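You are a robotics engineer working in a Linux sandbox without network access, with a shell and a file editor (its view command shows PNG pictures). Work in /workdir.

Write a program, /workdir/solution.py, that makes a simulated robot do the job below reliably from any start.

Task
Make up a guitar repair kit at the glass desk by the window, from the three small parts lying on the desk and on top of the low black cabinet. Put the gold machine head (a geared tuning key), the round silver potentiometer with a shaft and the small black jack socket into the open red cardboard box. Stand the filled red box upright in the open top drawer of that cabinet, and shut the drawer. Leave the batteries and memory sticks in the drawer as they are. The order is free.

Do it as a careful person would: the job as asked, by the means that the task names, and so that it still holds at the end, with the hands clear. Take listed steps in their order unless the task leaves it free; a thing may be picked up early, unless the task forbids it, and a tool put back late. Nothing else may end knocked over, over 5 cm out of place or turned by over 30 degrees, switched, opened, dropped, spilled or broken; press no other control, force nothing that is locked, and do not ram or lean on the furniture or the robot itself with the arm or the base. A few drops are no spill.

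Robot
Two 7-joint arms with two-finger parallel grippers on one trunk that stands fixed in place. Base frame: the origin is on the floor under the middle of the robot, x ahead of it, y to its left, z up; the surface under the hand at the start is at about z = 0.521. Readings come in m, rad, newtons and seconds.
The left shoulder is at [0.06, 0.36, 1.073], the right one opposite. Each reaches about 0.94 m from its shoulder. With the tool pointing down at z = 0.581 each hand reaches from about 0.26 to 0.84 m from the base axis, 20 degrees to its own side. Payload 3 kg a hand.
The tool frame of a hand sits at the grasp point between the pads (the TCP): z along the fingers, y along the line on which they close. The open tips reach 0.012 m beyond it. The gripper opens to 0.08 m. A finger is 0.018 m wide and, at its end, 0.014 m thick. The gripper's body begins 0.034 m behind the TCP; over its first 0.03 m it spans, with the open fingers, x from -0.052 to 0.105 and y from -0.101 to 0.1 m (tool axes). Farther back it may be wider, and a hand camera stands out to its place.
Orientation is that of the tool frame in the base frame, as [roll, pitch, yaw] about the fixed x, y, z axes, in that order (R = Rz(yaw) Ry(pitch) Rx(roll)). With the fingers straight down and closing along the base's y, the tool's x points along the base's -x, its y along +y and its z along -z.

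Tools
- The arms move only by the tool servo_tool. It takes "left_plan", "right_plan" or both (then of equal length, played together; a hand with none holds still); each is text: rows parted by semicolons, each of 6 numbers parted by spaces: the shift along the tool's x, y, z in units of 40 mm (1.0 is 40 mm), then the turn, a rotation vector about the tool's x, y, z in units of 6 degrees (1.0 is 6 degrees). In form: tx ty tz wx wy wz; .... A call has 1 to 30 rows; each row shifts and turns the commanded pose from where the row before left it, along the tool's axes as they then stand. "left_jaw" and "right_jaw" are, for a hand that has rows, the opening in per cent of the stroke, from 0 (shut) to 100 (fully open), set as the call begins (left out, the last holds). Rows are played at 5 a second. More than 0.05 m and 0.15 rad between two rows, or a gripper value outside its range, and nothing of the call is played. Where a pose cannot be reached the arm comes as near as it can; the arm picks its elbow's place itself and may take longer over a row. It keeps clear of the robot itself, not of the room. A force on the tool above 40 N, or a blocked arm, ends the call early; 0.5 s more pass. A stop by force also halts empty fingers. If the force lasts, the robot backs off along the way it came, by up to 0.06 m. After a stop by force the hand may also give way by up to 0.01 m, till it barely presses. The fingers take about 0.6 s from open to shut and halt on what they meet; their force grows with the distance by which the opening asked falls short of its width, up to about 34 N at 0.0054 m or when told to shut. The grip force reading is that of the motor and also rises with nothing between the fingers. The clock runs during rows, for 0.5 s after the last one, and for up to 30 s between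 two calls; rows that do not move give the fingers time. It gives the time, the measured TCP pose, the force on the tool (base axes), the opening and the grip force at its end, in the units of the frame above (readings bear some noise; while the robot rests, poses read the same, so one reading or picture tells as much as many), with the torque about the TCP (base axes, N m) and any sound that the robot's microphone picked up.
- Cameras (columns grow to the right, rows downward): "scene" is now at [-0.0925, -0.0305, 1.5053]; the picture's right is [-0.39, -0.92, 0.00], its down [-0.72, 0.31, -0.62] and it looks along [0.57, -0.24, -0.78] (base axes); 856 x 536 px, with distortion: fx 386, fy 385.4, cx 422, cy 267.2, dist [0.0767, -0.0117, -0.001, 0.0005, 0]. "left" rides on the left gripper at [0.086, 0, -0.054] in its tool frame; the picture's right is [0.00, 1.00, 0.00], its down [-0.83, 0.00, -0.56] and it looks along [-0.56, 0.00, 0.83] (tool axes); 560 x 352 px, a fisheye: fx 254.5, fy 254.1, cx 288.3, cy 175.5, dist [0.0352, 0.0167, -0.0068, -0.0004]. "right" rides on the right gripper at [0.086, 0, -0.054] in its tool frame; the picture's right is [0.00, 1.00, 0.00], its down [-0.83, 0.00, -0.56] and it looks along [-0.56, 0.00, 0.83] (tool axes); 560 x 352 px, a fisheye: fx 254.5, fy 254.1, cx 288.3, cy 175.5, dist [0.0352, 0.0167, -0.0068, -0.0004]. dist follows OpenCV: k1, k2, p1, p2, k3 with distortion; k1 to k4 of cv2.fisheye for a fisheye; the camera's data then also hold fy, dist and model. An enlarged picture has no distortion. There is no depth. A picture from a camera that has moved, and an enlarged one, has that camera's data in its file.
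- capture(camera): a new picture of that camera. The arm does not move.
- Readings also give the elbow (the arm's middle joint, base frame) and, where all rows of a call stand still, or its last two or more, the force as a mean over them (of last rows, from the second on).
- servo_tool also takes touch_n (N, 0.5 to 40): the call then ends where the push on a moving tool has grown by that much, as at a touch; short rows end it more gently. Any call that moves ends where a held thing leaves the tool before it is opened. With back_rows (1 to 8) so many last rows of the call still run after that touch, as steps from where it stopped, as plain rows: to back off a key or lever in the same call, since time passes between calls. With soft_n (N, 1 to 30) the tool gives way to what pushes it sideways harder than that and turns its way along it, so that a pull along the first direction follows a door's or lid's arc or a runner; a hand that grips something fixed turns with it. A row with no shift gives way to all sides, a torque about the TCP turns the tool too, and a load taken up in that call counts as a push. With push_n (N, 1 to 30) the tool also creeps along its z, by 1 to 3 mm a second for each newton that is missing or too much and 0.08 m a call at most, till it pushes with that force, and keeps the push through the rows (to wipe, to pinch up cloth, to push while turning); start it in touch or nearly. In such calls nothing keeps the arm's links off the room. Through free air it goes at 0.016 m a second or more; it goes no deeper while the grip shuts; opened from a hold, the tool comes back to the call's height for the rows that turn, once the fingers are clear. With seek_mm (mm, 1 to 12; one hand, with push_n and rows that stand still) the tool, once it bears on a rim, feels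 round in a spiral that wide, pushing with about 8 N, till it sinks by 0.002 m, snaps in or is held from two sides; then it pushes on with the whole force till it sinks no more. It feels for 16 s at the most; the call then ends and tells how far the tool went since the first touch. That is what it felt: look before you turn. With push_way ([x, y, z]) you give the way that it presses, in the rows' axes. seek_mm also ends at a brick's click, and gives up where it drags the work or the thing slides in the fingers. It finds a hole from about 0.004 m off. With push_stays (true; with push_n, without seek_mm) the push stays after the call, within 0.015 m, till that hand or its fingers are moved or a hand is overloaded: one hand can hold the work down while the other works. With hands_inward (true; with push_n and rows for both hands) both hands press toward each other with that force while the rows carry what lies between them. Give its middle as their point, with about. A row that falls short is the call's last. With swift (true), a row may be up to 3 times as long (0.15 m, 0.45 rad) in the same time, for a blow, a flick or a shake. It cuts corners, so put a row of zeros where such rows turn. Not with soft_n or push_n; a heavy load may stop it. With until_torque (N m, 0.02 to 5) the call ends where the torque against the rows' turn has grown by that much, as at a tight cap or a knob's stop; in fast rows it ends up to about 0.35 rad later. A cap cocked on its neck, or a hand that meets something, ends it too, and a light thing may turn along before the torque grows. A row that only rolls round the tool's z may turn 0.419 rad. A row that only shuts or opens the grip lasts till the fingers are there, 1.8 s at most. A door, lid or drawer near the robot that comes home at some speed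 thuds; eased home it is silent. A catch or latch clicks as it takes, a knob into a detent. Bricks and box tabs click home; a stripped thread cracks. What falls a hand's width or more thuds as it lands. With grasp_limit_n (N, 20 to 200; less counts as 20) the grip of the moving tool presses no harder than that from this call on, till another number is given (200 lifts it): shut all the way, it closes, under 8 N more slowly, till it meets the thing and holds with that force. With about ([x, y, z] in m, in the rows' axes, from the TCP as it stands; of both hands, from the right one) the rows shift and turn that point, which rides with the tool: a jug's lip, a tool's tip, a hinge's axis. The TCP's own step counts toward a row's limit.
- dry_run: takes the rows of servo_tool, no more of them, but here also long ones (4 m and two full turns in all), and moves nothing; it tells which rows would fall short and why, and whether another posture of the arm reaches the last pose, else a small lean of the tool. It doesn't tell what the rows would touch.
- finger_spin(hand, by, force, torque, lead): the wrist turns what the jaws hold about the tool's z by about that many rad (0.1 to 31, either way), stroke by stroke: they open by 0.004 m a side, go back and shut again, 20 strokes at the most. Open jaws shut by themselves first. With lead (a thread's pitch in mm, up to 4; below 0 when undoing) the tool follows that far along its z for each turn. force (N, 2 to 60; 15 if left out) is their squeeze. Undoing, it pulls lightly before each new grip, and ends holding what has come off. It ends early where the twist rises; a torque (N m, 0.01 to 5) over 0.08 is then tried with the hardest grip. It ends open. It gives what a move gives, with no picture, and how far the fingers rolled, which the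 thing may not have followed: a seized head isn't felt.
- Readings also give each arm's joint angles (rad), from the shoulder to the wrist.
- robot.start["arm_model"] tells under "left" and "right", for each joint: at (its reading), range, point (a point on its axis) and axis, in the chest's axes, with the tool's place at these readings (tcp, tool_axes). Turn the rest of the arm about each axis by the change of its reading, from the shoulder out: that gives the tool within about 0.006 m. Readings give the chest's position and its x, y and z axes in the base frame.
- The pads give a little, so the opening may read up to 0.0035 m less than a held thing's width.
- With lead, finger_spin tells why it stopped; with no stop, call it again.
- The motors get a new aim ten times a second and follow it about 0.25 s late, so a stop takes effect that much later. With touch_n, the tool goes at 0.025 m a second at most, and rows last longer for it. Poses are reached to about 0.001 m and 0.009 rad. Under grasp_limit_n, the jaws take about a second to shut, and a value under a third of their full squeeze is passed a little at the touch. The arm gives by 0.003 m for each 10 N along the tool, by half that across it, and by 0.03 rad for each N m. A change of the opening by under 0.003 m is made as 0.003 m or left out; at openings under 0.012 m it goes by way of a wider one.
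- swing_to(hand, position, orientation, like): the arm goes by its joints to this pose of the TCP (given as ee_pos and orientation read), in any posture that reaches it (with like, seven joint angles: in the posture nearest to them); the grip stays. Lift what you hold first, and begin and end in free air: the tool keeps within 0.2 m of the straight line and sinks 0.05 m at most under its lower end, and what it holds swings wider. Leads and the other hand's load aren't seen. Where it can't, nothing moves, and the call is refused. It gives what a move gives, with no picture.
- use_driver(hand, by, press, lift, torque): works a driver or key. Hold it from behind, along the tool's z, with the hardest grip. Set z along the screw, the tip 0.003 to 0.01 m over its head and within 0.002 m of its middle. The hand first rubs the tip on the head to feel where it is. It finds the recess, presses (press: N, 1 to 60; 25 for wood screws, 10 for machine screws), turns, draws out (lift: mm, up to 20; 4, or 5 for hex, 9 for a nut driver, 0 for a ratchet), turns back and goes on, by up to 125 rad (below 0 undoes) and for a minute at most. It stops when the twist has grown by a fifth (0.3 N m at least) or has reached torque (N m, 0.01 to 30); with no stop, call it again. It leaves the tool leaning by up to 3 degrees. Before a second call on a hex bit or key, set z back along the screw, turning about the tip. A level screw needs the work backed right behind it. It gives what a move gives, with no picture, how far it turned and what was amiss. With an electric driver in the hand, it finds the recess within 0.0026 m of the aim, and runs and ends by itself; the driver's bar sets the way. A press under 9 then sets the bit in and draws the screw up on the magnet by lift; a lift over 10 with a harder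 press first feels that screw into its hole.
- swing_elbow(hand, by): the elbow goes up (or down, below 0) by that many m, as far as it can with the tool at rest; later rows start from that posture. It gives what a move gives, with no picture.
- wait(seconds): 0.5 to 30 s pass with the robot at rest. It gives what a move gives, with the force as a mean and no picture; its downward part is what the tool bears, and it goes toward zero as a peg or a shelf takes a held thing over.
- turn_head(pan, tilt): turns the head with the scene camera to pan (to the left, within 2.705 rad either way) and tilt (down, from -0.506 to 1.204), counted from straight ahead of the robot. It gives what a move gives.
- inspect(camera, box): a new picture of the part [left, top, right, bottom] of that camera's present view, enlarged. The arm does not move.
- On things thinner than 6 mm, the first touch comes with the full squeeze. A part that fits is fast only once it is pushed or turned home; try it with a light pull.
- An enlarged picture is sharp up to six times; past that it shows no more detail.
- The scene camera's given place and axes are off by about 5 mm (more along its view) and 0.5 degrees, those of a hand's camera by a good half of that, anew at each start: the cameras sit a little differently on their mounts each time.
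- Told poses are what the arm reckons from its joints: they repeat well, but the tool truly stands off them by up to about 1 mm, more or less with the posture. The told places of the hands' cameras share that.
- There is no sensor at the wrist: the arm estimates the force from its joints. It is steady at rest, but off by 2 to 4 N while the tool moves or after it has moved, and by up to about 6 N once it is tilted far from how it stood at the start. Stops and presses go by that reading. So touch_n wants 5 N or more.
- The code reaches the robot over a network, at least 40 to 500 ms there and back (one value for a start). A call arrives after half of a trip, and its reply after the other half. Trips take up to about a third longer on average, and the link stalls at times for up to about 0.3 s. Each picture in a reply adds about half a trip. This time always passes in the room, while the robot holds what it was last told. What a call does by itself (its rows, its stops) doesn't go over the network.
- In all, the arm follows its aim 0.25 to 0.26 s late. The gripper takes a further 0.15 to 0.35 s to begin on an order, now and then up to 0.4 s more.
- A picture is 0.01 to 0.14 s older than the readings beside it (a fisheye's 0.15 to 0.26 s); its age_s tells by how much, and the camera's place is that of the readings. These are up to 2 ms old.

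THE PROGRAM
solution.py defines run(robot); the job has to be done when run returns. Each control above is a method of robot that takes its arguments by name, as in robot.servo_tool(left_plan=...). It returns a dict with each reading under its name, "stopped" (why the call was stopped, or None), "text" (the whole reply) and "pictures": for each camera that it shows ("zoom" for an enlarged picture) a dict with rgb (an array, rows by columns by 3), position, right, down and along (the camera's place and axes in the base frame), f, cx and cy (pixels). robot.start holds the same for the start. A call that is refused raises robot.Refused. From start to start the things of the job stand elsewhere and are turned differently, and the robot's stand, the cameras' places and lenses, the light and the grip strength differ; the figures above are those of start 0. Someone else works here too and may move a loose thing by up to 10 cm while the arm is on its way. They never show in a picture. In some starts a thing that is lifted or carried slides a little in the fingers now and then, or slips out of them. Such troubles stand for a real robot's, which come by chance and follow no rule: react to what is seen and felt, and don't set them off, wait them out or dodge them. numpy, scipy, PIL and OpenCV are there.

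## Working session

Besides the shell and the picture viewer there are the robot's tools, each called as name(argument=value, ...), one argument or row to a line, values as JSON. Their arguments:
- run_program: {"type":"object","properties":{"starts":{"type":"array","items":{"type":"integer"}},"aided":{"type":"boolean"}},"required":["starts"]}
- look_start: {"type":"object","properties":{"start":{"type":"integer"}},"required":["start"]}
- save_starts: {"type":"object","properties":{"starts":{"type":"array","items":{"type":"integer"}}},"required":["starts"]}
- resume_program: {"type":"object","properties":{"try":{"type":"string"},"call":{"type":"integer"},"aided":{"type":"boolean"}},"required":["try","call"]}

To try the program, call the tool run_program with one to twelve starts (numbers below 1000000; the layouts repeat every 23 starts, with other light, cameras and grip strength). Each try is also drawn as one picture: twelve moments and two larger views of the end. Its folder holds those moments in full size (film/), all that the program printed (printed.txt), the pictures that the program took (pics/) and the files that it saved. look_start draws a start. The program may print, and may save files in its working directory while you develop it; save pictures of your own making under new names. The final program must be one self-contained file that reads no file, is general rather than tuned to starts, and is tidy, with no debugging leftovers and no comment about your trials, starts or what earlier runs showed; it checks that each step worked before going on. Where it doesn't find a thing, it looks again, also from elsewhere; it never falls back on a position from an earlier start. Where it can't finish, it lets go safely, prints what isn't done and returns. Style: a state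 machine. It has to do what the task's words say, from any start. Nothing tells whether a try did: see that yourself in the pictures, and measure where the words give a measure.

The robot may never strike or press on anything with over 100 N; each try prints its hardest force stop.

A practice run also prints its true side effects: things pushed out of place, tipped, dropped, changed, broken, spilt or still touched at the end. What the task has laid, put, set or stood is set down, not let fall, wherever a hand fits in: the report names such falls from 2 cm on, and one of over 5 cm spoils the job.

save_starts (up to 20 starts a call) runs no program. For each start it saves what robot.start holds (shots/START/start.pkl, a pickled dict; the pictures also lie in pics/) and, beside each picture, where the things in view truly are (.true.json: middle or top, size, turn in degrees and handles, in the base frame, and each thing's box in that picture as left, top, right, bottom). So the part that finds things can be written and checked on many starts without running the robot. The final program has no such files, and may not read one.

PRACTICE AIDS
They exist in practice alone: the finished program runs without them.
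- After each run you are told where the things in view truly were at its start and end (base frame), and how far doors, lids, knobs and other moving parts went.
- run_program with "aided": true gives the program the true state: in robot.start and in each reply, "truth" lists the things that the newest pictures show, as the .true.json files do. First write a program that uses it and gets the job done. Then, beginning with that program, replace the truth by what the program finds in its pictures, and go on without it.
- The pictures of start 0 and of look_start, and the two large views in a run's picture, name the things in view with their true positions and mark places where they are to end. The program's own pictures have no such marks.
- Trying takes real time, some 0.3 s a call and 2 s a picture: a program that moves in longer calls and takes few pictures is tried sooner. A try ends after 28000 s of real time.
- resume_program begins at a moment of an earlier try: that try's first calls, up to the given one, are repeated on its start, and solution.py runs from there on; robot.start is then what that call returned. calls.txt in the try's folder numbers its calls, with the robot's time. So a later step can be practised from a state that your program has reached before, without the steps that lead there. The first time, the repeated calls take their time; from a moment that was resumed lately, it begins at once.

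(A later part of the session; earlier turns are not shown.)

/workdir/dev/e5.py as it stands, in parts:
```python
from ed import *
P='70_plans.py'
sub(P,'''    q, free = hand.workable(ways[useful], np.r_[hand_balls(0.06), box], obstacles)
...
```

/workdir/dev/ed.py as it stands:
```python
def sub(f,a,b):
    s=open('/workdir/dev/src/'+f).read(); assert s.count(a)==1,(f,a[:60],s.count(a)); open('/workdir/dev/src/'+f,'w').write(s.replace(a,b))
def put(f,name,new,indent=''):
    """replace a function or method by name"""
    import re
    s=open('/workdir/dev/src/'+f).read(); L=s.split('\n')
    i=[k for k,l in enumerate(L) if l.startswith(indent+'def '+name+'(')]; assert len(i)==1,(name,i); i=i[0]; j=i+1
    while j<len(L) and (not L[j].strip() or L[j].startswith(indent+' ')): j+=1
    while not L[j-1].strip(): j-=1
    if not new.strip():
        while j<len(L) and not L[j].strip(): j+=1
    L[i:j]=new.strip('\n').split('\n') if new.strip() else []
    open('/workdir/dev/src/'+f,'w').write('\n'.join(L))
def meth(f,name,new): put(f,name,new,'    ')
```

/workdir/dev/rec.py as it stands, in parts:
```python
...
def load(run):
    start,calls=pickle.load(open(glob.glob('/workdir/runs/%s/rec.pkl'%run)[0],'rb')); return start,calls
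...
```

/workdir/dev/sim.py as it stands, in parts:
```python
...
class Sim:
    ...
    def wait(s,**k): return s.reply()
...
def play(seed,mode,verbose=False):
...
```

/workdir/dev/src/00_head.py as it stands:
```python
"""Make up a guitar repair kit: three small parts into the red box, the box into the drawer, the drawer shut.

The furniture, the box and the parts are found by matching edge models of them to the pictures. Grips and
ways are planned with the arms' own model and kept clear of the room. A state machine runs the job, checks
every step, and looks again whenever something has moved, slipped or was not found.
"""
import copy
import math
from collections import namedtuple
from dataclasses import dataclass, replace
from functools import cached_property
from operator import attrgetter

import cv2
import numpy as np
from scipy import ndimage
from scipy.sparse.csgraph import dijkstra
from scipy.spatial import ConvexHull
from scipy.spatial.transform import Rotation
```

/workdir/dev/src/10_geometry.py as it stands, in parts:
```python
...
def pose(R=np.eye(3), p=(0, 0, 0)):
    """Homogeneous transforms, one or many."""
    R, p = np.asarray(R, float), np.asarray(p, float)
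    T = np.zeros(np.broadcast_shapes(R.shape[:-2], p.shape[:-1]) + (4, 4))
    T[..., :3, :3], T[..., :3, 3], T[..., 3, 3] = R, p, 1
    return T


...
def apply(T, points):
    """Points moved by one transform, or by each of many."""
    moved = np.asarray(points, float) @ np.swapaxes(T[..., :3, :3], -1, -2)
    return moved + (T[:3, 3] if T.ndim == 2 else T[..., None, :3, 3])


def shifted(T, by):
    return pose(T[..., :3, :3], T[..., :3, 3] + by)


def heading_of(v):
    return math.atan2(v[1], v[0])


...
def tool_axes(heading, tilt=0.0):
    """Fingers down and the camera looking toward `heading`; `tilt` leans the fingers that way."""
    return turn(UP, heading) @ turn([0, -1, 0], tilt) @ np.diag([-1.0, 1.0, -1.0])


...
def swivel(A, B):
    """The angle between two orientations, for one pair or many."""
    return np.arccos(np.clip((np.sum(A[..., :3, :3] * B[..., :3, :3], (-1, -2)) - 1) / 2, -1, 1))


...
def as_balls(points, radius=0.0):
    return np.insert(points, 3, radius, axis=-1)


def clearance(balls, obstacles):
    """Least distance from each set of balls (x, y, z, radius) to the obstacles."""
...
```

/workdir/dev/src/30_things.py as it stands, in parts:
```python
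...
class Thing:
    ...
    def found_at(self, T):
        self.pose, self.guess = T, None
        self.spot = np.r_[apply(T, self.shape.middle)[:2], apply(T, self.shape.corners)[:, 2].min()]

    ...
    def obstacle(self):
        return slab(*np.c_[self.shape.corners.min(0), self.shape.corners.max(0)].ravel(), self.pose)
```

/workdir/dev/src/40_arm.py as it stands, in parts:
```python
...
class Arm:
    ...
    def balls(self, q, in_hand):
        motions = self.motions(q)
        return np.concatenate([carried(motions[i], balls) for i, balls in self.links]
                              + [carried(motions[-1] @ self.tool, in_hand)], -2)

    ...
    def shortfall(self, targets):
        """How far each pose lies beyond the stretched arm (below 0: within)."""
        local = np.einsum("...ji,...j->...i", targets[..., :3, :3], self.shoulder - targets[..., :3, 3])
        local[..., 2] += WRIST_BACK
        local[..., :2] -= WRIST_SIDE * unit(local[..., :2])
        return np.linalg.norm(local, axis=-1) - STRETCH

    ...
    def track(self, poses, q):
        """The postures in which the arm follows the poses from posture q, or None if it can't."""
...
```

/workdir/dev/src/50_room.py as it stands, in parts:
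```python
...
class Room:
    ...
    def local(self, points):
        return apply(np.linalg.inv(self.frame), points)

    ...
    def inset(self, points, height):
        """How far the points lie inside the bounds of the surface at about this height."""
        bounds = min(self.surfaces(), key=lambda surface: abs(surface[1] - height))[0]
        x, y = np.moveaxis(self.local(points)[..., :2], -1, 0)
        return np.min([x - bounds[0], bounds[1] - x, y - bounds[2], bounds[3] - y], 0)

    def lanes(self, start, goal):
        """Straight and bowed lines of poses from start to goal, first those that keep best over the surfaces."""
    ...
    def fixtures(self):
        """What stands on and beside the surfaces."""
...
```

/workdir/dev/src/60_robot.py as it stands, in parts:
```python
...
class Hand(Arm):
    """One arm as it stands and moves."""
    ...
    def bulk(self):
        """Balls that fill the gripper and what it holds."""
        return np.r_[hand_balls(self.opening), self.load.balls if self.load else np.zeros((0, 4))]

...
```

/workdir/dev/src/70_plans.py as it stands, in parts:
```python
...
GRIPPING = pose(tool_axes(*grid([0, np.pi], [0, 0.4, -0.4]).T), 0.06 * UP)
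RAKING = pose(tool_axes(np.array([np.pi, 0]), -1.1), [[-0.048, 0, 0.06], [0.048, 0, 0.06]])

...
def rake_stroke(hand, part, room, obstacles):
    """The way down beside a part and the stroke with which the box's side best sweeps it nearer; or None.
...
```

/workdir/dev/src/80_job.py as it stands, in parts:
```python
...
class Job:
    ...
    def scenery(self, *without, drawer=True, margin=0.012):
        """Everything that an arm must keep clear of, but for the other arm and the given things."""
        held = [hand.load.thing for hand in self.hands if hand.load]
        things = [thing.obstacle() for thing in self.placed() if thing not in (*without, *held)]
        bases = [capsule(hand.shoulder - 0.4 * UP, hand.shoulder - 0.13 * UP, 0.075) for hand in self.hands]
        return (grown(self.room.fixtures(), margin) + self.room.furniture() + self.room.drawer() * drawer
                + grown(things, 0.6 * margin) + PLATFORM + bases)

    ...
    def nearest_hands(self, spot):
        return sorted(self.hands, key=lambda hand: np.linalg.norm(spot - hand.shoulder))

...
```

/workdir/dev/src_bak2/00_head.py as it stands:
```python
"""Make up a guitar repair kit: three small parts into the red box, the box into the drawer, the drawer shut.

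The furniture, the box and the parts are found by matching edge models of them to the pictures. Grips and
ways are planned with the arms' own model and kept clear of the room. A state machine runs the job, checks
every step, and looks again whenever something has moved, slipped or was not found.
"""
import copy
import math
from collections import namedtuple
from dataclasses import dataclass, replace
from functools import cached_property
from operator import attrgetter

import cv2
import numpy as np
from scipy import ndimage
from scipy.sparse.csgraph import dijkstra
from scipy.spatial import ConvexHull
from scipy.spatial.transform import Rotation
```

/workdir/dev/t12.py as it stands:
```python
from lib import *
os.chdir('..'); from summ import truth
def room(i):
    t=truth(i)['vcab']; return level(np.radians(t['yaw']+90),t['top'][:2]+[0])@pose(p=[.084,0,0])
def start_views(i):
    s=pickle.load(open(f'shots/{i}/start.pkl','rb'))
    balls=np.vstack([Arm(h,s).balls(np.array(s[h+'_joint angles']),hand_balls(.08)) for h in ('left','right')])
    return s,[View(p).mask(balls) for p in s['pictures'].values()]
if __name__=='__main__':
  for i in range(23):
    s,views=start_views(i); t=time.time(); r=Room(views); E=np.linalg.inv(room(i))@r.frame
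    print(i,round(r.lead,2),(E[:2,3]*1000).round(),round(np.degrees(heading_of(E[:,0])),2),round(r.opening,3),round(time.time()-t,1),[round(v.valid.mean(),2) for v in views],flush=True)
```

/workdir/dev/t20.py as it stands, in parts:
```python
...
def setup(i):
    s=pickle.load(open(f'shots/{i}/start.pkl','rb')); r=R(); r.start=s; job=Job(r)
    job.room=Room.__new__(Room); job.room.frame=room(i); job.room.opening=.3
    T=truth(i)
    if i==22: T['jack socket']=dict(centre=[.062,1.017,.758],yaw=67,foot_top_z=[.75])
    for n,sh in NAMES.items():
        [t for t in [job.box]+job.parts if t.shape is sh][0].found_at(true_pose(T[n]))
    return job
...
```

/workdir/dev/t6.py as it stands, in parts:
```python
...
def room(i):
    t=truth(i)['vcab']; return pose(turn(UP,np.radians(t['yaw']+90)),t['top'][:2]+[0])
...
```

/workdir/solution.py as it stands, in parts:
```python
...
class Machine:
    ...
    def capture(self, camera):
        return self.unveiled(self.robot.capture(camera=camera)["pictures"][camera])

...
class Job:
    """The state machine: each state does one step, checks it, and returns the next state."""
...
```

run_program(
  starts=[111],
  aided=true,
)

```text
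start 111: the program ran to its end; ended at 296 s after 175 calls; force stops 0; side effects: none; picture: runs/022_start111/film.png
truly, at the start (base frame, m): spare machine head middle [0.866, -0.319, 0.708], turned -151.0 degrees; tea box middle [0.825, 0.095, 0.789], turned 127.0 degrees; two hundred fifty k potentiometer middle [0.971, 0.354, 0.765], turned 87.0 degrees; jack socket middle [0.921, 0.322, 0.758], turned 122.0 degrees; vcab top [0.729, -0.238, 0.521], turned -90.0 degrees; vase cabinet top drawer middle [0.67, -0.238, 0.563], slid to 0.3 (shut 0.0, open 0.328)
truly, at the end (base frame, m): spare machine head middle [0.947, -0.239, 0.558], turned -80.0 degrees; tea box middle [0.96, -0.24, 0.56], turned 0.0 degrees; vase cabinet top drawer middle [0.97, -0.238, 0.563], slid to -0.0 (shut 0.0, open 0.328)
truly, parts that move: vase cabinet top drawer slides from 0 (shut) to 328 (open) mm: 300 at the start, -0 to 302.1 on the way, -0 at the end; printer power button slides from 0 (shut) to 2 (open) mm: -0 at the start, -0 to -0 on the way, -0 at the end; desk lamp arm turns from -25 (shut) to 20 (open) degrees: -0 at the start, -0 to -0 on the way, -0 at the end; desk lamp switch turns from -7 (shut) to 7 (open) degrees: 7 at the start, 7 to 7 on the way, 7 at the end; outer tower top drawer slides from 0 (shut) to 296 (open) mm: 0 at the start, 0 to 0 on the way, 0 at the end; inner tower top drawer slides from 0 (shut) to 296 (open) mm: 0 at the start, 0 to 0 on the way, 0 at the end; vase cabinet middle drawer slides from 0 (shut) to 328 (open) mm: 0 at the start, 0 to 0 on the way, 0 at the end; laminator heat knob turns from 0 (shut) to 270 (open) degrees: 0 at the start, 0 to 0 on the way, 0 at the end
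The kit is in the drawer and the drawer is shut.
```

```bash
cd /workdir; cut -c1-200 runs/022_start111/dev.txt | head -70
```

```text
#0 t=0 survey  
#0 t=5 search  
    #12 match jack so 0.24 span 0.028 v1 r1 [0.911 0.33  0.758] up 1.00 err [-10.   8.  -0.] -1
    #12 match potenti 0.24 span 0.028 v1 r1 [0.959 0.36  0.765] up 1.00 err [-12.   6.  -0.] 4
    #12 match jack so 0.14 span 0.028 v1 r1 [0.894 0.322 0.758] up 1.00 err [-27.  -0.  -0.] -18
    #13 match red box 0.16 span 0.07 v1 r1 [0.811 0.104 0.789] up 1.00 err [-14.   9.  -0.] 0
    #17 match machine 0.20 span 0.028 v1 r1 [ 0.867 -0.31   0.708] up 1.00 err [ 1.  9. -0.] 1
#27 t=37 stage_box  
    #35 match red box 0.31 span 0.04 v1 r1 [0.824 0.095 0.789] up 1.00 err [-1.  0. -0.] -1
    #39 take left red box [0.815 0.108 0.798] sweep 0 tilt 0.00 bite 10.0 width 64.0 got 64.8 short -0.007
      truth tea box [0.824, 0.095, 0.802] 127.0 0 
      truth tea box [0.741, 0.089, 0.803] 91.0 0 
      truth tea box [0.742, 0.089, 0.789] 91.0 0 
   #42 servo_tool stopped in row 8 (left hand): the force on the tool changed by as much as was asked; the c [] [0.7418, 0.1056, 0.7984] 0.0648
    #47 match red box 0.31 span 0.04 v1 r1 [0.74  0.09  0.789] up 1.00 err [-1.  1.  0.] -1
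#47 t=53 pick_part left jack socket
    #52 match jack so 0.35 span 0.03 v1 r1 [0.924 0.321 0.758] up 1.00 err [ 3. -1. -0.] -1
    #55 take left jack so [0.917 0.316 0.767] sweep 0 tilt 0.50 bite 7.0 width 17.4 got 17.2 short -0.006
#55 t=62 put_part  
      truth jack soc [0.922, 0.32, 0.773] 122.0 0 
      truth jack soc [0.742, 0.074, 0.87] 76.0 29 
    #59 match red box 0.32 span 0.04 v1 r1 [0.74  0.087 0.789] up 1.00 err [-1. -2.  0.] 0
      truth jack soc [0.741, 0.072, 0.788] 76.0 29 
      truth jack soc [0.737, 0.073, 0.761] 76.0 0 
#63 t=74 check_box  
    #65 match red box 0.29 span 0.04 v1 r1 [0.74  0.087 0.789] up 1.00 err [-1. -2.  0.] 0
#65 t=75 pick_part left potentiometer
    #71 match potenti 0.33 span 0.03 v1 r1 [0.973 0.351 0.765] up 1.00 err [ 2. -3. -0.] 0
    #76 match potenti 0.32 span 0.03 v1 r1 [0.974 0.352 0.765] up 1.00 err [ 3. -2. -0.] -1
      truth two hund [0.968, 0.375, 0.766] 86.0 0 
    #79 take left potenti [0.954 0.372 0.78 ] sweep -24 tilt 0.80 bite 2.5 width 5.2 got 4.2 short -0.001
#79 t=89 draw_nearer  
      truth two hund [0.897, 0.376, 0.769] 87.0 0 
      truth two hund [0.897, 0.375, 0.765] 86.0 0 
   #81 servo_tool stopped in row 4 (left hand): the force on the tool changed by as much as was asked; the c [] [0.8835, 0.3724, 0.7803] 0.0042
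#84 t=95 pick_part left potentiometer
    #89 match potenti 0.39 span 0.03 v1 r1 [0.899 0.373 0.765] up 1.00 err [ 2. -3. -0.] -1
    #92 take left potenti [0.891 0.374 0.783] sweep 0 tilt 0.25 bite 4.2 width 5.3 got 4.8 short -0.015
#92 t=106 put_part  
      truth two hund [0.896, 0.373, 0.778] 87.0 0 
      truth two hund [0.739, 0.107, 0.873] 77.0 14 
    #96 match red box 0.34 span 0.04 v1 r1 [0.74  0.086 0.789] up 1.00 err [-1. -3.  0.] 0
      truth two hund [0.74, 0.107, 0.777] 77.0 14 
      truth two hund [0.736, 0.107, 0.768] 77.0 0 
#100 t=117 check_box  
    #102 match red box 0.31 span 0.04 v1 r1 [0.74  0.086 0.789] up 1.00 err [-1. -3.  0.] 0
#102 t=119 stow_box right 
    #116 match red box 0.21 span 0.04 v1 r1 [0.737 0.09  0.789] up 1.00 err [-4.  1.  0.] 1
    #120 take right red box [0.737 0.09  0.804] sweep 0 tilt 0.20 bite 10.0 width 64.0 got 64.4 short -0.011
      truth tea box [0.738, 0.089, 0.802] 92.0 0 
      truth two hund [0.734, 0.107, 0.781] 78.0 0 
      truth jack soc [0.735, 0.073, 0.774] 77.0 0 
      truth tea box [0.741, 0.073, 0.803] 87.0 0 
      truth two hund [0.738, 0.091, 0.782] 74.0 0 
      truth jack soc [0.737, 0.057, 0.775] 72.0 0 
      truth tea box [0.707, -0.172, 0.803] 21.0 0 
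      truth two hund [0.723, -0.163, 0.782] 7.0 0 
      truth jack soc [0.691, -0.175, 0.775] 6.0 0 
      truth tea box [0.659, -0.241, 0.599] 1.0 0 
      truth two hund [0.678, -0.237, 0.578] -13.0 0 
      truth jack soc [0.643, -0.238, 0.571] -14.0 0 
      truth tea box [0.659, -0.24, 0.56] 0.0 0 
      truth two hund [0.678, -0.237, 0.539] -14.0 0 
      truth jack soc [0.644, -0.237, 0.532] -15.0 0 
   #125 servo_tool stopped in row 15 (right hand): the force on the tool changed by as much as was asked; the [] [0.6601, -0.2401, 0.5763] 0.0644
    #130 match red box 0.23 span 0.04 v1 r1 [ 0.659 -0.24   0.56 ] up 1.00 err [ 1. -0.  0.] 0
    drawer 0.302 [ 0.816 -0.238] 0.306
#135 t=150 pick_part right machine head
    #140 match machine 0.34 span 0.03 v1 r1 [ 0.863 -0.319  0.708] up 1.00 err [-3. -0. -0.] 0
    #143 take right machine [ 0.866 -0.331  0.724] sweep 0 tilt 0.25 bite 7.0 width 5.2 got 5.0 short -0.022
```

```bash
cd /workdir/dev; cat build.py; cat replay.py | head -40; cat > resume1.py <<'E'
_run = run
def run(robot):
    saved = pickle.load(open('/workdir/runs/022_start111/rec.pkl', 'rb'))[0]
    start = dict(saved); start.update({k: v for k, v in robot.start.items() if k != 'pictures'})
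    start['pictures'] = {}
    robot.wait(seconds=0.5)
    for c in ('scene', 'left', 'right'):
        r = robot.capture(camera=c); start['pictures'][c] = r['pictures'][c]
    class Proxy:
        def __getattr__(self, n): return getattr(robot, n)
    p = Proxy(); p.start = start
    init = Job.__init__
    def i2(self, r): init(self, r); self.parts[0].packed = True; self.inside.append(-0.015)
    Job.__init__ = i2
    try: _run(p)
    finally: Job.__init__ = init
E
python build.py devtools.py resume1.py; tail -5 ../solution.py
```

```text
import glob,sys
src=''.join(open(f).read().rstrip('\n')+'\n'+('\n' if f.endswith('00_head.py') else '\n\n') for f in sorted(glob.glob('/workdir/dev/src/*.py'))).rstrip('\n')+'\n'
for f in sys.argv[1:]: src+='\n\n'+open('/workdir/dev/'+f).read()
open('/workdir/solution.py','w').write(src); print(len(src.split('\n')),'lines')
"""replay a run with its own solution.py up to call n; gives the state in terms of the present source"""
from rec import *
class Stop(BaseException): pass
def state(run,n):
    start,calls=load(run); f='/workdir/dev/state_%s_%d.pkl'%(run,n)
    if not os.path.exists(f):
        src=open('/workdir/runs/%s/solution.py'%run).read().split('# ---- development only')[0]; g={'__name__':'__main__'}; exec(src,g)
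        class R:
            Refused=RuntimeError; k=0
            def __getattr__(s,name):
                def call(**kw):
                    if s.k>=n: raise Stop
                    s.k+=1; assert calls[s.k-1][0]==name,(s.k,name,calls[s.k-1][0])
                    if isinstance(calls[s.k-1][2],str): raise RuntimeError
                    return calls[s.k-1][2]
                return call
        r=R(); r.start=start; old=g['Job'](r)
        try: old.run()
        except Stop: pass
        pickle.dump((dict(vars(old.room)),[(t.pose,t.packed) for t in (old.box,*old.parts)],{k:v for k,v in old.machine.now.items() if k!='pictures'}),open(f,'wb'))
    room,things,now=pickle.load(open(f,'rb'))
    class Q: Refused=RuntimeError
    q=Q(); q.start=start; job=Job(q); job.room=Room.__new__(Room); vars(job.room).update(room); job.machine.now=now
    for t,(T,p) in zip((job.box,*job.parts),things):
        t.packed=p
        if T is not None: t.found_at(T)
    return job
def why(job,h,g,obs):
    q=h.solve(g.pose[None],g.posture)[0][0]; out=[]
    for name,qq in (('hover',g.posture),('grip',q)):
        B=h.balls(qq,hand_balls(g.opening))
        for j,o in enumerate(obs):
            c=clearance(B[:,None],[o])
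            if c.min()<.004: out.append((name,j,round(float(c.min()),3),int(c.argmin()),job.room.local(B[c.argmin(),:3]).round(3).tolist()))
    return f'tilt {np.arccos(min(1,-g.pose[2,2])):.2f} bite {g.bite*1e3:.1f} sweep {g.sweep} short {h.shortfall(g.pose):.3f}',out
1973 lines
    init = Job.__init__
    def i2(self, r): init(self, r); self.parts[0].packed = True; self.inside.append(-0.015)
    Job.__init__ = i2
    try: _run(p)
    finally: Job.__init__ = init
```

resume_program(
  try="020_start111",
  call=79,
  aided=true,
)

```text
start 111: the program ran to its end; ended at 485 s after 212 calls; force stops 0; side effects: none; picture: runs/023_start111/film.png
truly, at the start (base frame, m): spare machine head middle [0.866, -0.319, 0.708], turned -151.0 degrees; tea box middle [0.825, 0.095, 0.789], turned 127.0 degrees; two hundred fifty k potentiometer middle [0.971, 0.354, 0.765], turned 87.0 degrees; jack socket middle [0.921, 0.322, 0.758], turned 122.0 degrees; vcab top [0.729, -0.238, 0.521], turned -90.0 degrees; vase cabinet top drawer middle [0.67, -0.238, 0.563], slid to 0.3 (shut 0.0, open 0.328)
truly, at the end (base frame, m): spare machine head middle [0.984, -0.226, 0.545], turned -87.0 degrees; tea box middle [0.956, -0.227, 0.56], turned 180.0 degrees; vase cabinet top drawer middle [0.97, -0.238, 0.563], slid to -0.0 (shut 0.0, open 0.328)
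truly, parts that move: vase cabinet top drawer slides from 0 (shut) to 328 (open) mm: 300 at the start, -0 to 300 on the way, -0 at the end; desk lamp switch turns from -7 (shut) to 7 (open) degrees: 7 at the start, 7 to 7 on the way, 7 at the end; inner tower top drawer slides from 0 (shut) to 296 (open) mm: 0 at the start, 0 to 0 on the way, 0 at the end; outer tower top drawer slides from 0 (shut) to 296 (open) mm: 0 at the start, 0 to 0 on the way, 0 at the end; desk lamp arm turns from -25 (shut) to 20 (open) degrees: -0 at the start, -0 to -0 on the way, -0 at the end; vase cabinet lock turns from 0 (shut) to 90 (open) degrees: -0 at the start, -0 to -0 on the way, 0 at the end; vase cabinet middle drawer slides from 0 (shut) to 328 (open) mm: 0 at the start, 0 to 0 on the way, 0 at the end; laminator heat knob turns from 0 (shut) to 270 (open) degrees: 0 at the start, 0 to 0 on the way, 0 at the end
pick_part: the left hand has no grip on the potentiometer
The kit is in the drawer and the drawer is shut.
```

```bash
cd /workdir; grep -v "truth jack" runs/023_start111/dev.txt | cut -c1-190 | sed -n '1,75p'
```

```text
#0 t=0 survey  
#8 t=23 search  
    #19 match potenti 0.24 span 0.028 v1 r1 [0.994 0.408 0.765] up 1.00 err [-13.   6.  -0.] 3
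    #20 match red box 0.19 span 0.07 v1 r1 [0.729 0.097 0.789] up 1.00 err [-11.   8.   0.] -1
    #24 match machine 0.20 span 0.028 v1 r1 [ 0.866 -0.31   0.708] up 1.00 err [ 0.  9. -0.] 1
#24 t=47 pick_part left potentiometer
    #32 match potenti 0.33 span 0.03 v1 r1 [1.009 0.4   0.765] up 1.00 err [ 2. -2. -0.] 0
   SETBACK the left hand has no grip on the potentiometer
#32 t=61 recover  
#32 t=61 rake_part  
#32 t=63 stage_box  
    #38 match red box 0.35 span 0.04 v1 r1 [0.74  0.09  0.789] up 1.00 err [-0.  1.  0.] -1
    #42 take left red box [0.74  0.09  0.798] sweep 0 tilt 0.00 bite 10.0 width 64.0 got 64.6 short -0.072
      truth tea box [0.739, 0.089, 0.803] 91.0 0 
      truth tea box [0.765, 0.141, 0.804] 60.0 0 
      truth tea box [0.765, 0.141, 0.789] 60.0 0 
   #45 servo_tool stopped in row 8 (left hand): the force on the tool changed by as much as was asked; the c [] [0.7652, 0.1415, 0.798] 0.0646
    #50 match red box 0.25 span 0.04 v1 r1 [0.764 0.143 0.789] up 1.00 err [0. 2. 0.] -1
#50 t=89 rake_part  
    #57 match red box 0.15 span 0.04 v1 r1 [0.767 0.141 0.789] up 1.00 err [3. 0. 0.] 1
    #58 match red box 0.15 span 0.07 v1 r1 [0.767 0.141 0.789] up 1.00 err [3. 0. 0.] 1
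    #64 match red box 0.27 span 0.04 v1 r1 [0.768 0.14  0.789] up 1.00 err [ 4. -1.  0.] 2
    #70 match red box 0.16 span 0.04 v1 r1 [0.768 0.141 0.789] up 1.00 err [ 4. -0.  0.] 1
    #71 match red box 0.16 span 0.07 v1 r1 [0.768 0.141 0.789] up 1.00 err [ 4. -0.  0.] 0
      truth tea box [0.768, 0.14, 0.789] 61.0 0 
    #75 take left red box [0.744 0.098 0.81 ] sweep 0 tilt 1.10 bite 10.0 width 64.0 got 64.4 short -0.059
      truth tea box [0.767, 0.139, 0.802] 61.0 0 
      truth tea box [0.954, 0.292, 0.819] 35.0 0 
      truth tea box [0.994, 0.323, 0.818] 29.0 0 
    #78 sweep planned [ 0.34  1.37 -0.56  0.82 -0.91  0.34 -1.42] is [ 0.32  1.36 -0.53  0.82 -0.96  0.35 -1.4 ] links 0.070
      truth tea box [0.994, 0.322, 0.789] 29.0 0 
   #79 servo_tool stopped in row 12 (left hand): the force on the tool changed by as much as was asked; the  [] [0.9518, 0.299, 0.8103] 0.0644
      truth tea box [0.94, 0.411, 0.791] 40.0 1 
      truth two hund [0.95, 0.477, 0.765] 120.0 0 
      truth tea box [0.946, 0.402, 0.806] 39.0 1 
        servo_tool [0.9518, 0.299, 0.8103] [ 0.3   1.46 -0.52  0.7  -0.94  0.38 -1.41] links 0.040 [1.1, 3.9, -1.3] 0.0644
        wait [0.9512, 0.2998, 0.8103] [ 0.3   1.46 -0.52  0.71 -0.94  0.38 -1.41] links 0.040 [0.9, 4.2, -0.9] 0.0644
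        servo_tool [0.903, 0.3805, 0.8133] [ 0.42  1.26 -0.67  1.16 -1.04  0.33 -1.13] links 0.072 [-0.2, 3.9, -2.6] 0.0644
        servo_tool [0.909, 0.3726, 0.8282] [ 0.42  1.24 -0.66  1.15 -1.03  0.33 -1.16] links 0.083 [0.3, 4.3, -1.5] 0.0644
    expected [0.947 0.48  0.75 ]
      truth tea box [0.768, 0.14, 0.806] 61.0 0 
      truth tea box [0.768, 0.14, 0.789] 61.0 0 
   #84 servo_tool stopped in row 8 (left hand): the force on the tool changed by as much as was asked; the c [] [0.7442, 0.0977, 0.8104] 0.0644
    #89 match red box 0.15 span 0.04 v1 r1 [0.77  0.14  0.789] up 1.00 err [3. 0. 0.] 0
    #90 match red box 0.15 span 0.07 v1 r1 [0.77  0.141 0.789] up 1.00 err [3. 1. 0.] 0
    #96 match red box 0.27 span 0.04 v1 r1 [0.771 0.139 0.789] up 1.00 err [ 4. -1.  0.] 0
#96 t=147 pick_part left potentiometer
    #102 match potenti 0.22 span 0.03 v1 r1 [0.952 0.475 0.765] up 1.00 err [ 2. -2. -0.] 0
      truth two hund [0.947, 0.486, 0.765] 122.0 0 
    #105 take left potenti [0.942 0.484 0.768] sweep -13 tilt 0.80 bite 4.0 width 22.2 got 22.4 short -0.001
#105 t=162 draw_nearer  
      truth two hund [0.879, 0.505, 0.768] 122.0 0 
   #107 servo_tool stopped in row 4 (left hand): the force on the tool changed by as much as was asked; the c [] [0.8737, 0.5026, 0.768] 0.0224
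#110 t=171 pick_part left potentiometer
    #115 match potenti 0.40 span 0.03 v1 r1 [0.881 0.504 0.765] up 1.00 err [ 2. -1. -0.] 0
    #118 take left potenti [0.874 0.5   0.783] sweep 0 tilt 0.25 bite 4.2 width 5.3 got 4.8 short -0.017
#118 t=187 put_part  
      truth two hund [0.879, 0.504, 0.779] 123.0 0 
      truth two hund [0.78, 0.157, 0.874] -118.0 14 
    #122 match red box 0.31 span 0.04 v1 r1 [0.766 0.141 0.789] up 1.00 err [-1.  1.  0.] 0
      truth two hund [0.774, 0.159, 0.874] -119.0 15 
      truth two hund [0.775, 0.16, 0.786] -119.0 14 
   #124 servo_tool stopped in row 19 (left hand): the force on the tool changed by as much as was asked; the  [] [0.7763, 0.1587, 0.8049] 0.0048
      truth two hund [0.779, 0.159, 0.784] -119.0 6 
      truth two hund [0.791, 0.186, 0.762] 86.0 115 
#127 t=205 check_box  
    #129 match red box 0.28 span 0.04 v1 r1 [0.767 0.141 0.789] up 1.00 err [-0.  1.  0.] 0
#129 t=207 stow_box right 
    #143 match red box 0.24 span 0.04 v1 r1 [0.765 0.141 0.789] up 1.00 err [-2.  1.  0.] 0
    #147 take right red box [0.765 0.141 0.81 ] sweep 0 tilt 0.40 bite 10.0 width 64.0 got 64.4 short -0.001
      truth tea box [0.765, 0.142, 0.803] 62.0 0 
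      truth two hund [0.788, 0.188, 0.776] 87.0 115 
      truth tea box [0.748, 0.082, 0.802] 81.0 0 
      truth two hund [0.755, 0.133, 0.774] 106.0 115 
      truth tea box [0.678, -0.152, 0.804] 156.0 0 
```

View /workdir/runs/023_start111/film.png

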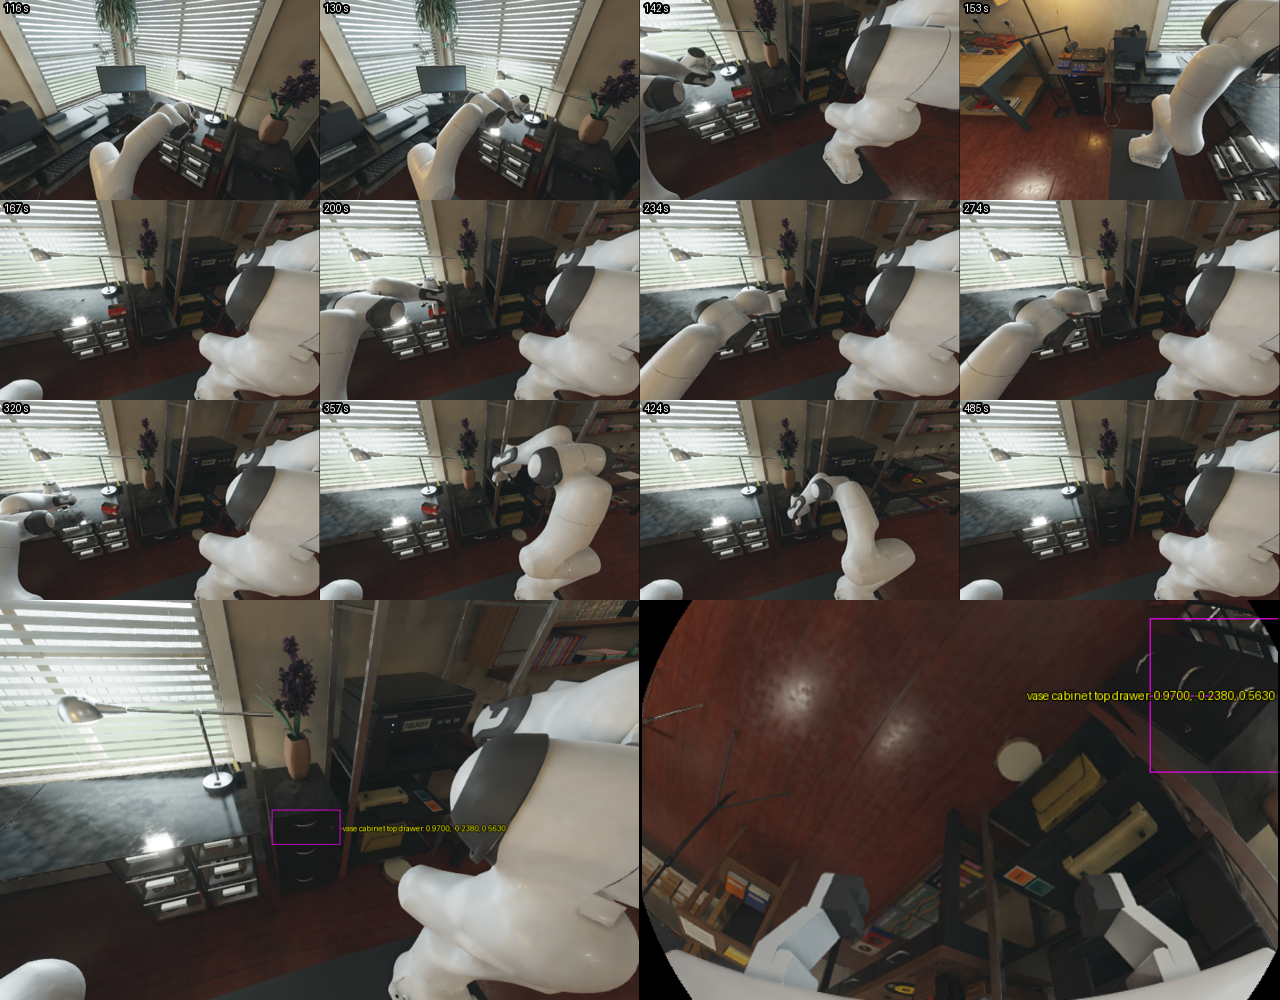

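```bash
cd /workdir/dev; export OMP_NUM_THREADS=1 OPENBLAS_NUM_THREADS=1; cat > t46.py <<'E'
import t20, lib, sys
from t20 import *
G=rake_stroke.__globals__
rng=np.random.default_rng(1); cases=[]; tot={}
for L in range(23):
    j=setup(L)
    for pi,p in enumerate(j.parts):
        h=j.nearest_hands(p.spot)[0]; T0=p.pose
        for _ in range(12):
            a=rng.uniform(0,6.283); T=shifted(T0,rng.uniform(.06,.1)*np.array([np.cos(a),np.sin(a),0]))
            P=as_balls(apply(T,p.shape.points[::6]))
            if j.room.inset(P[:,:3],T[2,3]).min()<.004 or clearance(P,j.room.fixtures()+[o.obstacle() for o in j.things if o is not p])<.01: continue
            tot[pi]=tot.get(pi,0)+1
            if np.linalg.norm(apply(T,p.shape.middle)-h.shoulder)>.968: cases.append((L,pi,T))
print(tot,[sum(c[1]==k for c in cases) for k in range(3)])
tilts=[float(a) for a in sys.argv[1:]]
for L,pi,T in cases:
    j=setup(L); p=j.parts[pi]; h=j.nearest_hands(p.spot)[0]; out=[]
    for o in j.parts:
        if o is not p: o.pose=None
    for tilt in tilts:
        G['RAKING']=pose(tool_axes(np.array([np.pi, 0]), -tilt), [[-0.048, 0, 0.06], [0.048, 0, 0.06]]); p.found_at(T); rs=[]
        for k in range(3):
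            w=rake_stroke(h,p,j.room,j.scenery(p,j.box,margin=.004))
            if not w: break
            st=w.onward; p.found_at(st[-1]@np.linalg.inv(st[0])@p.pose); rs.append(np.linalg.norm(apply(p.pose,p.shape.middle)-h.shoulder))
            if rs[-1]<.955: break
        out.append(('+' if rs and rs[-1]<.955 else '-')+' '.join('%.0f'%(r*1e3) for r in rs))
    print(L,p.name[:4],h.name[0],j.room.local(T[:3,3])[:2].round(2),'%.3f'%np.linalg.norm(apply(T,p.shape.middle)-h.shoulder),*['%-13s'%o for o in out],flush=True)
E
python t46.py 1.1 0.95 0.8
```

```text
{0: 240, 1: 238, 2: 204} [17, 6, 22]
2 mach r [0.14 0.09] 0.979 -             -967          +922         
2 mach r [0.15 0.13] 0.994 -             -             -            
5 mach r [ 0.29 -0.12] 0.997 -             -             -            
6 mach r [ 0.23 -0.14] 0.970 -             -             -            
7 mach r [0.2  0.03] 0.974 +916          +916          +904         
7 mach r [0.22 0.05] 0.995 +948          +948          +929         
7 mach r [ 0.21 -0.03] 0.982 +922          +916          +916         
8 jack l [0.2 0.6] 0.972 +905          +905          +905         
8 jack l [0.25 0.6 ] 1.016 +972 900      +961 894      +968 896     
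8 jack l [0.24 0.63] 1.004 +955 886      +945          +945         
8 jack l [0.26 0.67] 1.019 +981 914      +969 901      +969 901     
8 jack l [0.22 0.61] 0.984 +918          +918          +918         
8 mach r [0.22 0.12] 1.001 -             -             -            
8 mach r [0.22 0.13] 0.996 -             -             -            
9 mach r [0.3  0.14] 0.977 -             -             -            
9 mach r [0.3  0.08] 0.977 -             -             -            
11 jack l [0.21 0.63] 0.972 +902          +902          +902         
11 jack l [0.21 0.69] 0.970 +899          +899          +899         
11 jack l [0.22 0.64] 0.980 +911          +911          +911         
11 jack l [0.22 0.62] 0.980 +916          +916          +916         
11 mach r [ 0.22 -0.09] 1.002 -972          -972          -972         
12 jack l [0.31 0.75] 0.971 +900          +900          +900         
12 jack l [0.32 0.72] 0.977 +910          +910          +910         
14 jack l [0.31 0.7 ] 1.013 +973 904      +962 892      +962 892     
14 jack l [0.29 0.71] 1.000 +937          +943          +943         
14 jack l [0.27 0.66] 0.984 +917          +917          +917         
16 mach l [ 0.24 -0.11] 1.044 -             -1027         -1031        
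16 mach l [ 0.24 -0.09] 1.029 -1004         -1004         -1004        
16 mach l [ 0.19 -0.13] 1.029 +982 916      +982 916      +989 923     
16 mach l [ 0.22 -0.03] 0.976 +910          +905          +905         
16 mach l [ 0.26 -0.06] 1.016 -1001         -1002         -1004        
16 mach l [ 0.13 -0.12] 0.993 +929          +929          +929         
16 mach l [ 0.23 -0.12] 1.043 -             -1024 1012    -1024 1012   
16 mach l [ 0.23 -0.03] 0.980 +915          +915          +910         
19 jack l [0.18 0.55] 0.982 -             +965 945      -            
19 pote l [0.23 0.63] 1.027 -             +982 918      +982 918     
19 pote l [0.25 0.61] 1.047 -             +1024 979 914 -            
19 pote l [0.19 0.53] 0.998 -             -             -            
19 pote l [0.17 0.52] 0.975 -             +964 944      -            
19 pote l [0.25 0.56] 1.049 -             -             -            
19 pote l [0.21 0.66] 1.012 +972 903      +962 893      +962 893     
20 mach r [0.25 0.12] 0.990 -             -             -            
20 mach r [0.24 0.1 ] 0.980 -             -             -            
21 jack l [0.21 0.59] 0.973 +904          +904          +904         
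21 jack l [0.22 0.58] 0.979 +910          +910          +910         
```

```bash
cd /workdir/dev; export OMP_NUM_THREADS=1 OPENBLAS_NUM_THREADS=1; python - <<'E'
from ed import *
sub('70_plans.py',"np.array([np.pi, 0]), -1.1)","np.array([np.pi, 0]), -0.95)")
E
python sim.py 3 19 42 65 88 8 31 54 14 37 11 34 12 21 7 30 16 39 2 2>&1 | sed "s/'pick_part: the [a-z]* hand has no grip on the [a-z ]*'//" | cut -c1-420
```

```text
19 FAIL 32s STAGE:l pick:lj pick:lj rake pick:lp draw pick:lp pick:lj rake STAGE:l rake rake rake pick:lj pick:lj STAGE:l stow:r pick:rm ['far jack 0.991 [0.19 0.53]']  [, 'rake_part: the left arm has no clear way', 'Not done: the jack socket is not known to be in the box.']
42 FAIL 19s STAGE:l pick:lj pick:lj rake pick:lp draw pick:lp pick:lj rake pick:lj rake pick:lj stow:r pick:rm ['far jack 0.989 [0.18 0.52]']  [, 'Not done: the jack socket is not known to be in the box.']
65 FAIL 32s STAGE:l pick:lj pick:lj rake pick:lp draw pick:lp pick:lj rake STAGE:l rake rake rake pick:lj pick:lj STAGE:l stow:r pick:rm ['far jack 0.973 [0.17 0.52]']  [, 'rake_part: the left arm has no clear way', 'Not done: the jack socket is not known to be in the box.']
88 FAIL 18s STAGE:l pick:lj pick:lj rake pick:lp draw pick:lp pick:lj rake pick:lj rake pick:lj stow:r pick:rm ['far jack 1.007 [0.2  0.55]']  [, 'Not done: the jack socket is not known to be in the box.']
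8 ok 16s STAGE:l pick:lj pick:lj rake STAGE:r rake pick:lj pick:lp pick:rm stow:r ['far jack 0.990 [0.23 0.73]']  []
31 ok 17s STAGE:l pick:lj pick:lj rake STAGE:r rake pick:lj draw pick:lj pick:lp stow:r pick:rm ['far jack 1.006 [0.25 0.65]']  []
54 ok 16s STAGE:l pick:lj pick:lj rake STAGE:r rake pick:lj pick:lp stow:r pick:rm ['far jack 1.002 [0.25 0.69]']  []
14 ok 21s STAGE:r pick:lj pick:lj rake STAGE:l rake pick:lj rake pick:lj pick:lp pick:rm stow:r ['far jack 1.022 [0.32 0.72]']  []
37 ok 16s STAGE:r pick:lj pick:lj rake STAGE:l rake pick:lj pick:lp pick:rm stow:r ['far jack 0.984 [0.28 0.75]']  []
11 ok 17s STAGE:l pick:lj pick:lj rake STAGE:l rake pick:lj pick:lp stow:r pick:rm draw pick:rm ['far jack 0.976 [0.22 0.68]']  []
34 ok 13s STAGE:l pick:lj pick:lj draw pick:lj pick:lp pick:rm draw pick:rm stow:r ['far jack 0.971 [0.21 0.67]']  
12 FAIL 134s pick:lj pick:lj rake pick:lj pick:lj pick:lj pick:lj pick:lj pick:lj pick:lj pick:lj pick:lj pick:lj pick:lj pick:lj pick:lj pick:lj pick:lj pick:lj pick:lj pick:lj ['far jack 0.980 [0.32 0.7 ]']  [, 'put_part: there is no way to carry the jack socket', 'Not done: the jack socket is not known to be in the box; the potentiometer is not known to be in the box; the machine head is not known to be in the box
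21 ok 21s STAGE:r pick:lj pick:lj rake STAGE:l rake STAGE:l pick:lj pick:lp pick:rm stow:r ['far jack 0.984 [0.23 0.6 ]']  []
7 ok 12s pick:lj pick:lp stow:r pick:rm pick:rm draw pick:rm ['far mach 0.974 [ 0.2  -0.06]']  
30 ok 19s pick:lj pick:lp stow:r pick:rm pick:rm rake STAGE:r rake pick:rm stow:r ['far mach 0.983 [ 0.2  -0.07]'] ['crush#108', 'crush#108', 'crush#108'] []
16 FAIL 23s pick:lj pick:lp STAGE:l pick:lm pick:lm rake pick:lm rake pick:lm rake pick:lm stow:l ['far mach 1.052 [ 0.24 -0.12]']  [, 'Not done: the machine head is not known to be in the box.']
39 ok 29s pick:lj pick:lp STAGE:l pick:lm pick:lm rake STAGE:l rake rake stow:l pick:lm ['far mach 0.993 [ 0.1  -0.14]']  [, 'rake_part: there is no way to carry the red box', 'put_back: there is no way to carry the red box']
2 FAIL 28s STAGE:l pick:lj pick:lp pick:rm pick:rm rake pick:rm rake STAGE:r rake rake stow:r pick:rm rake pick:rm pick:rm ['far mach 0.995 [0.16 0.11]'] ['crush#103', 'crush#103', 'crush#103'] [, 'rake_part: there is no way to carry the red box', 'Not done: the machine head is not known to be in the box.']
```

```bash
cd /workdir/dev; export OMP_NUM_THREADS=1 OPENBLAS_NUM_THREADS=1; cat > t47.py <<'E'
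import sim as S
from sim import *
np.set_printoptions(precision=2,suppress=True,linewidth=200)
class Halt(BaseException): pass
carry=Job.carry; E=dict(file=sys.stderr)
def c(self,hand,ways):
    try: return carry(self,hand,ways)
    except Setback as e:
        if 'no way' not in str(e): raise
        print(e,len(ways),'q',hand.joints,'at',self.room.local(hand.pose[:3,3]),'head %.0f tilt %.2f'%(np.degrees(heading_of(hand.pose[:3,2])),np.arccos(-hand.pose[2,2])),'box',self.room.local(self.box.pose[:3,3]),np.degrees(heading_of(self.box.pose[:,0])).round(),**E)
        for w in ways[:3]:
            line=self.room.lanes(hand.pose,w.hover)[0]; q=hand.joints; k=0
            for T in line:
                p=hand.track([T],q)
                if p is None: break
                q=p[-1]; k+=1
            print('   way',self.room.local(w.hover[:3,3]),w.posture,'swivel %.2f'%swivel(hand.pose,w.hover),'tracked',k,len(line),q,'short %.3f'%hand.shortfall(line).max(),**E)
        raise Halt
Job.carry=c
travel=Hand.travel
def t(self,goal,obs):
    try: travel(self,goal,obs)
    except Setback as e:
        print(e,self.joints,goal,[ (i,round(float(clearance(self.balls(goal,self.bulk()),[o])),3)) for i,o in enumerate(obs) if clearance(self.balls(goal,self.bulk()),[o])<.01],len(obs),**E); raise Halt
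Hand.travel=t
for a in sys.argv[1:]:
    print('--',a,**E)
    try: play(int(a),3)
    except Halt: pass
E
python t47.py 12 19 39 2 2>&1 | cut -c1-260
```

```text
-- 12
there is no way to carry the jack socket 4 q [-0.14  1.34  0.22  0.82  0.59  0.64  1.77] at [0.24 0.79 0.78] head -47 tilt 0.70 box [-0.07  0.38  0.75] -160.0
   way [-0.08  0.38  0.88] [ 0.68  0.61 -0.    1.69 -0.    0.84 -0.55] swivel 2.75 tracked 2 30 [-0.09  1.21  0.2   1.06  0.65  0.46  1.93] short -0.024
   way [-0.08  0.38  0.88] [ 0.68  0.61 -0.    1.69 -0.    0.84 -0.29] swivel 3.00 tracked 2 30 [-0.09  1.2   0.21  1.07  0.66  0.45  1.93] short -0.024
   way [-0.08  0.38  0.88] [ 0.68  0.61 -0.    1.69 -0.    0.84 -0.81] swivel 2.51 tracked 3 30 [-0.05  1.16  0.18  1.13  0.67  0.41  2.01] short -0.023
-- 19
the left arm has no clear way [-0.2   0.68 -0.05  1.56  0.04  0.9  -1.83] [ 1.02  1.59 -1.39  1.59  0.65  1.   -1.77] [] 33
-- 39
there is no way to carry the red box 1 q [ 0.95  1.56 -1.01  1.13  0.18  0.38 -1.8 ] at [ 0.03 -0.09  0.77] head 30 tilt 0.95 box [0.02 0.37 0.75] -136.0
   way [-0.03  0.37  0.82] [ 0.03 -0.01  0.01  2.73 -2.    0.71 -0.48] swivel 0.25 tracked 26 26 [ 1.42  1.05 -0.97  2.82  0.34 -0.49 -1.88] short -0.052
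-- 2
there is no way to carry the red box 1 q [-0.31  1.36  0.51  1.25 -0.44 -0.23 -3.43] at [0.07 0.04 0.77] head 20 tilt 0.95 box [-0.04  0.29  0.75] -2.0
   way [-0.09  0.29  0.82] [ 1.26  1.02 -0.87  1.88  0.19 -0.19 -2.35] swivel 0.40 tracked 17 17 [ 1.15  1.16 -0.63  1.64  1.1  -0.25 -3.22] short -0.061
```

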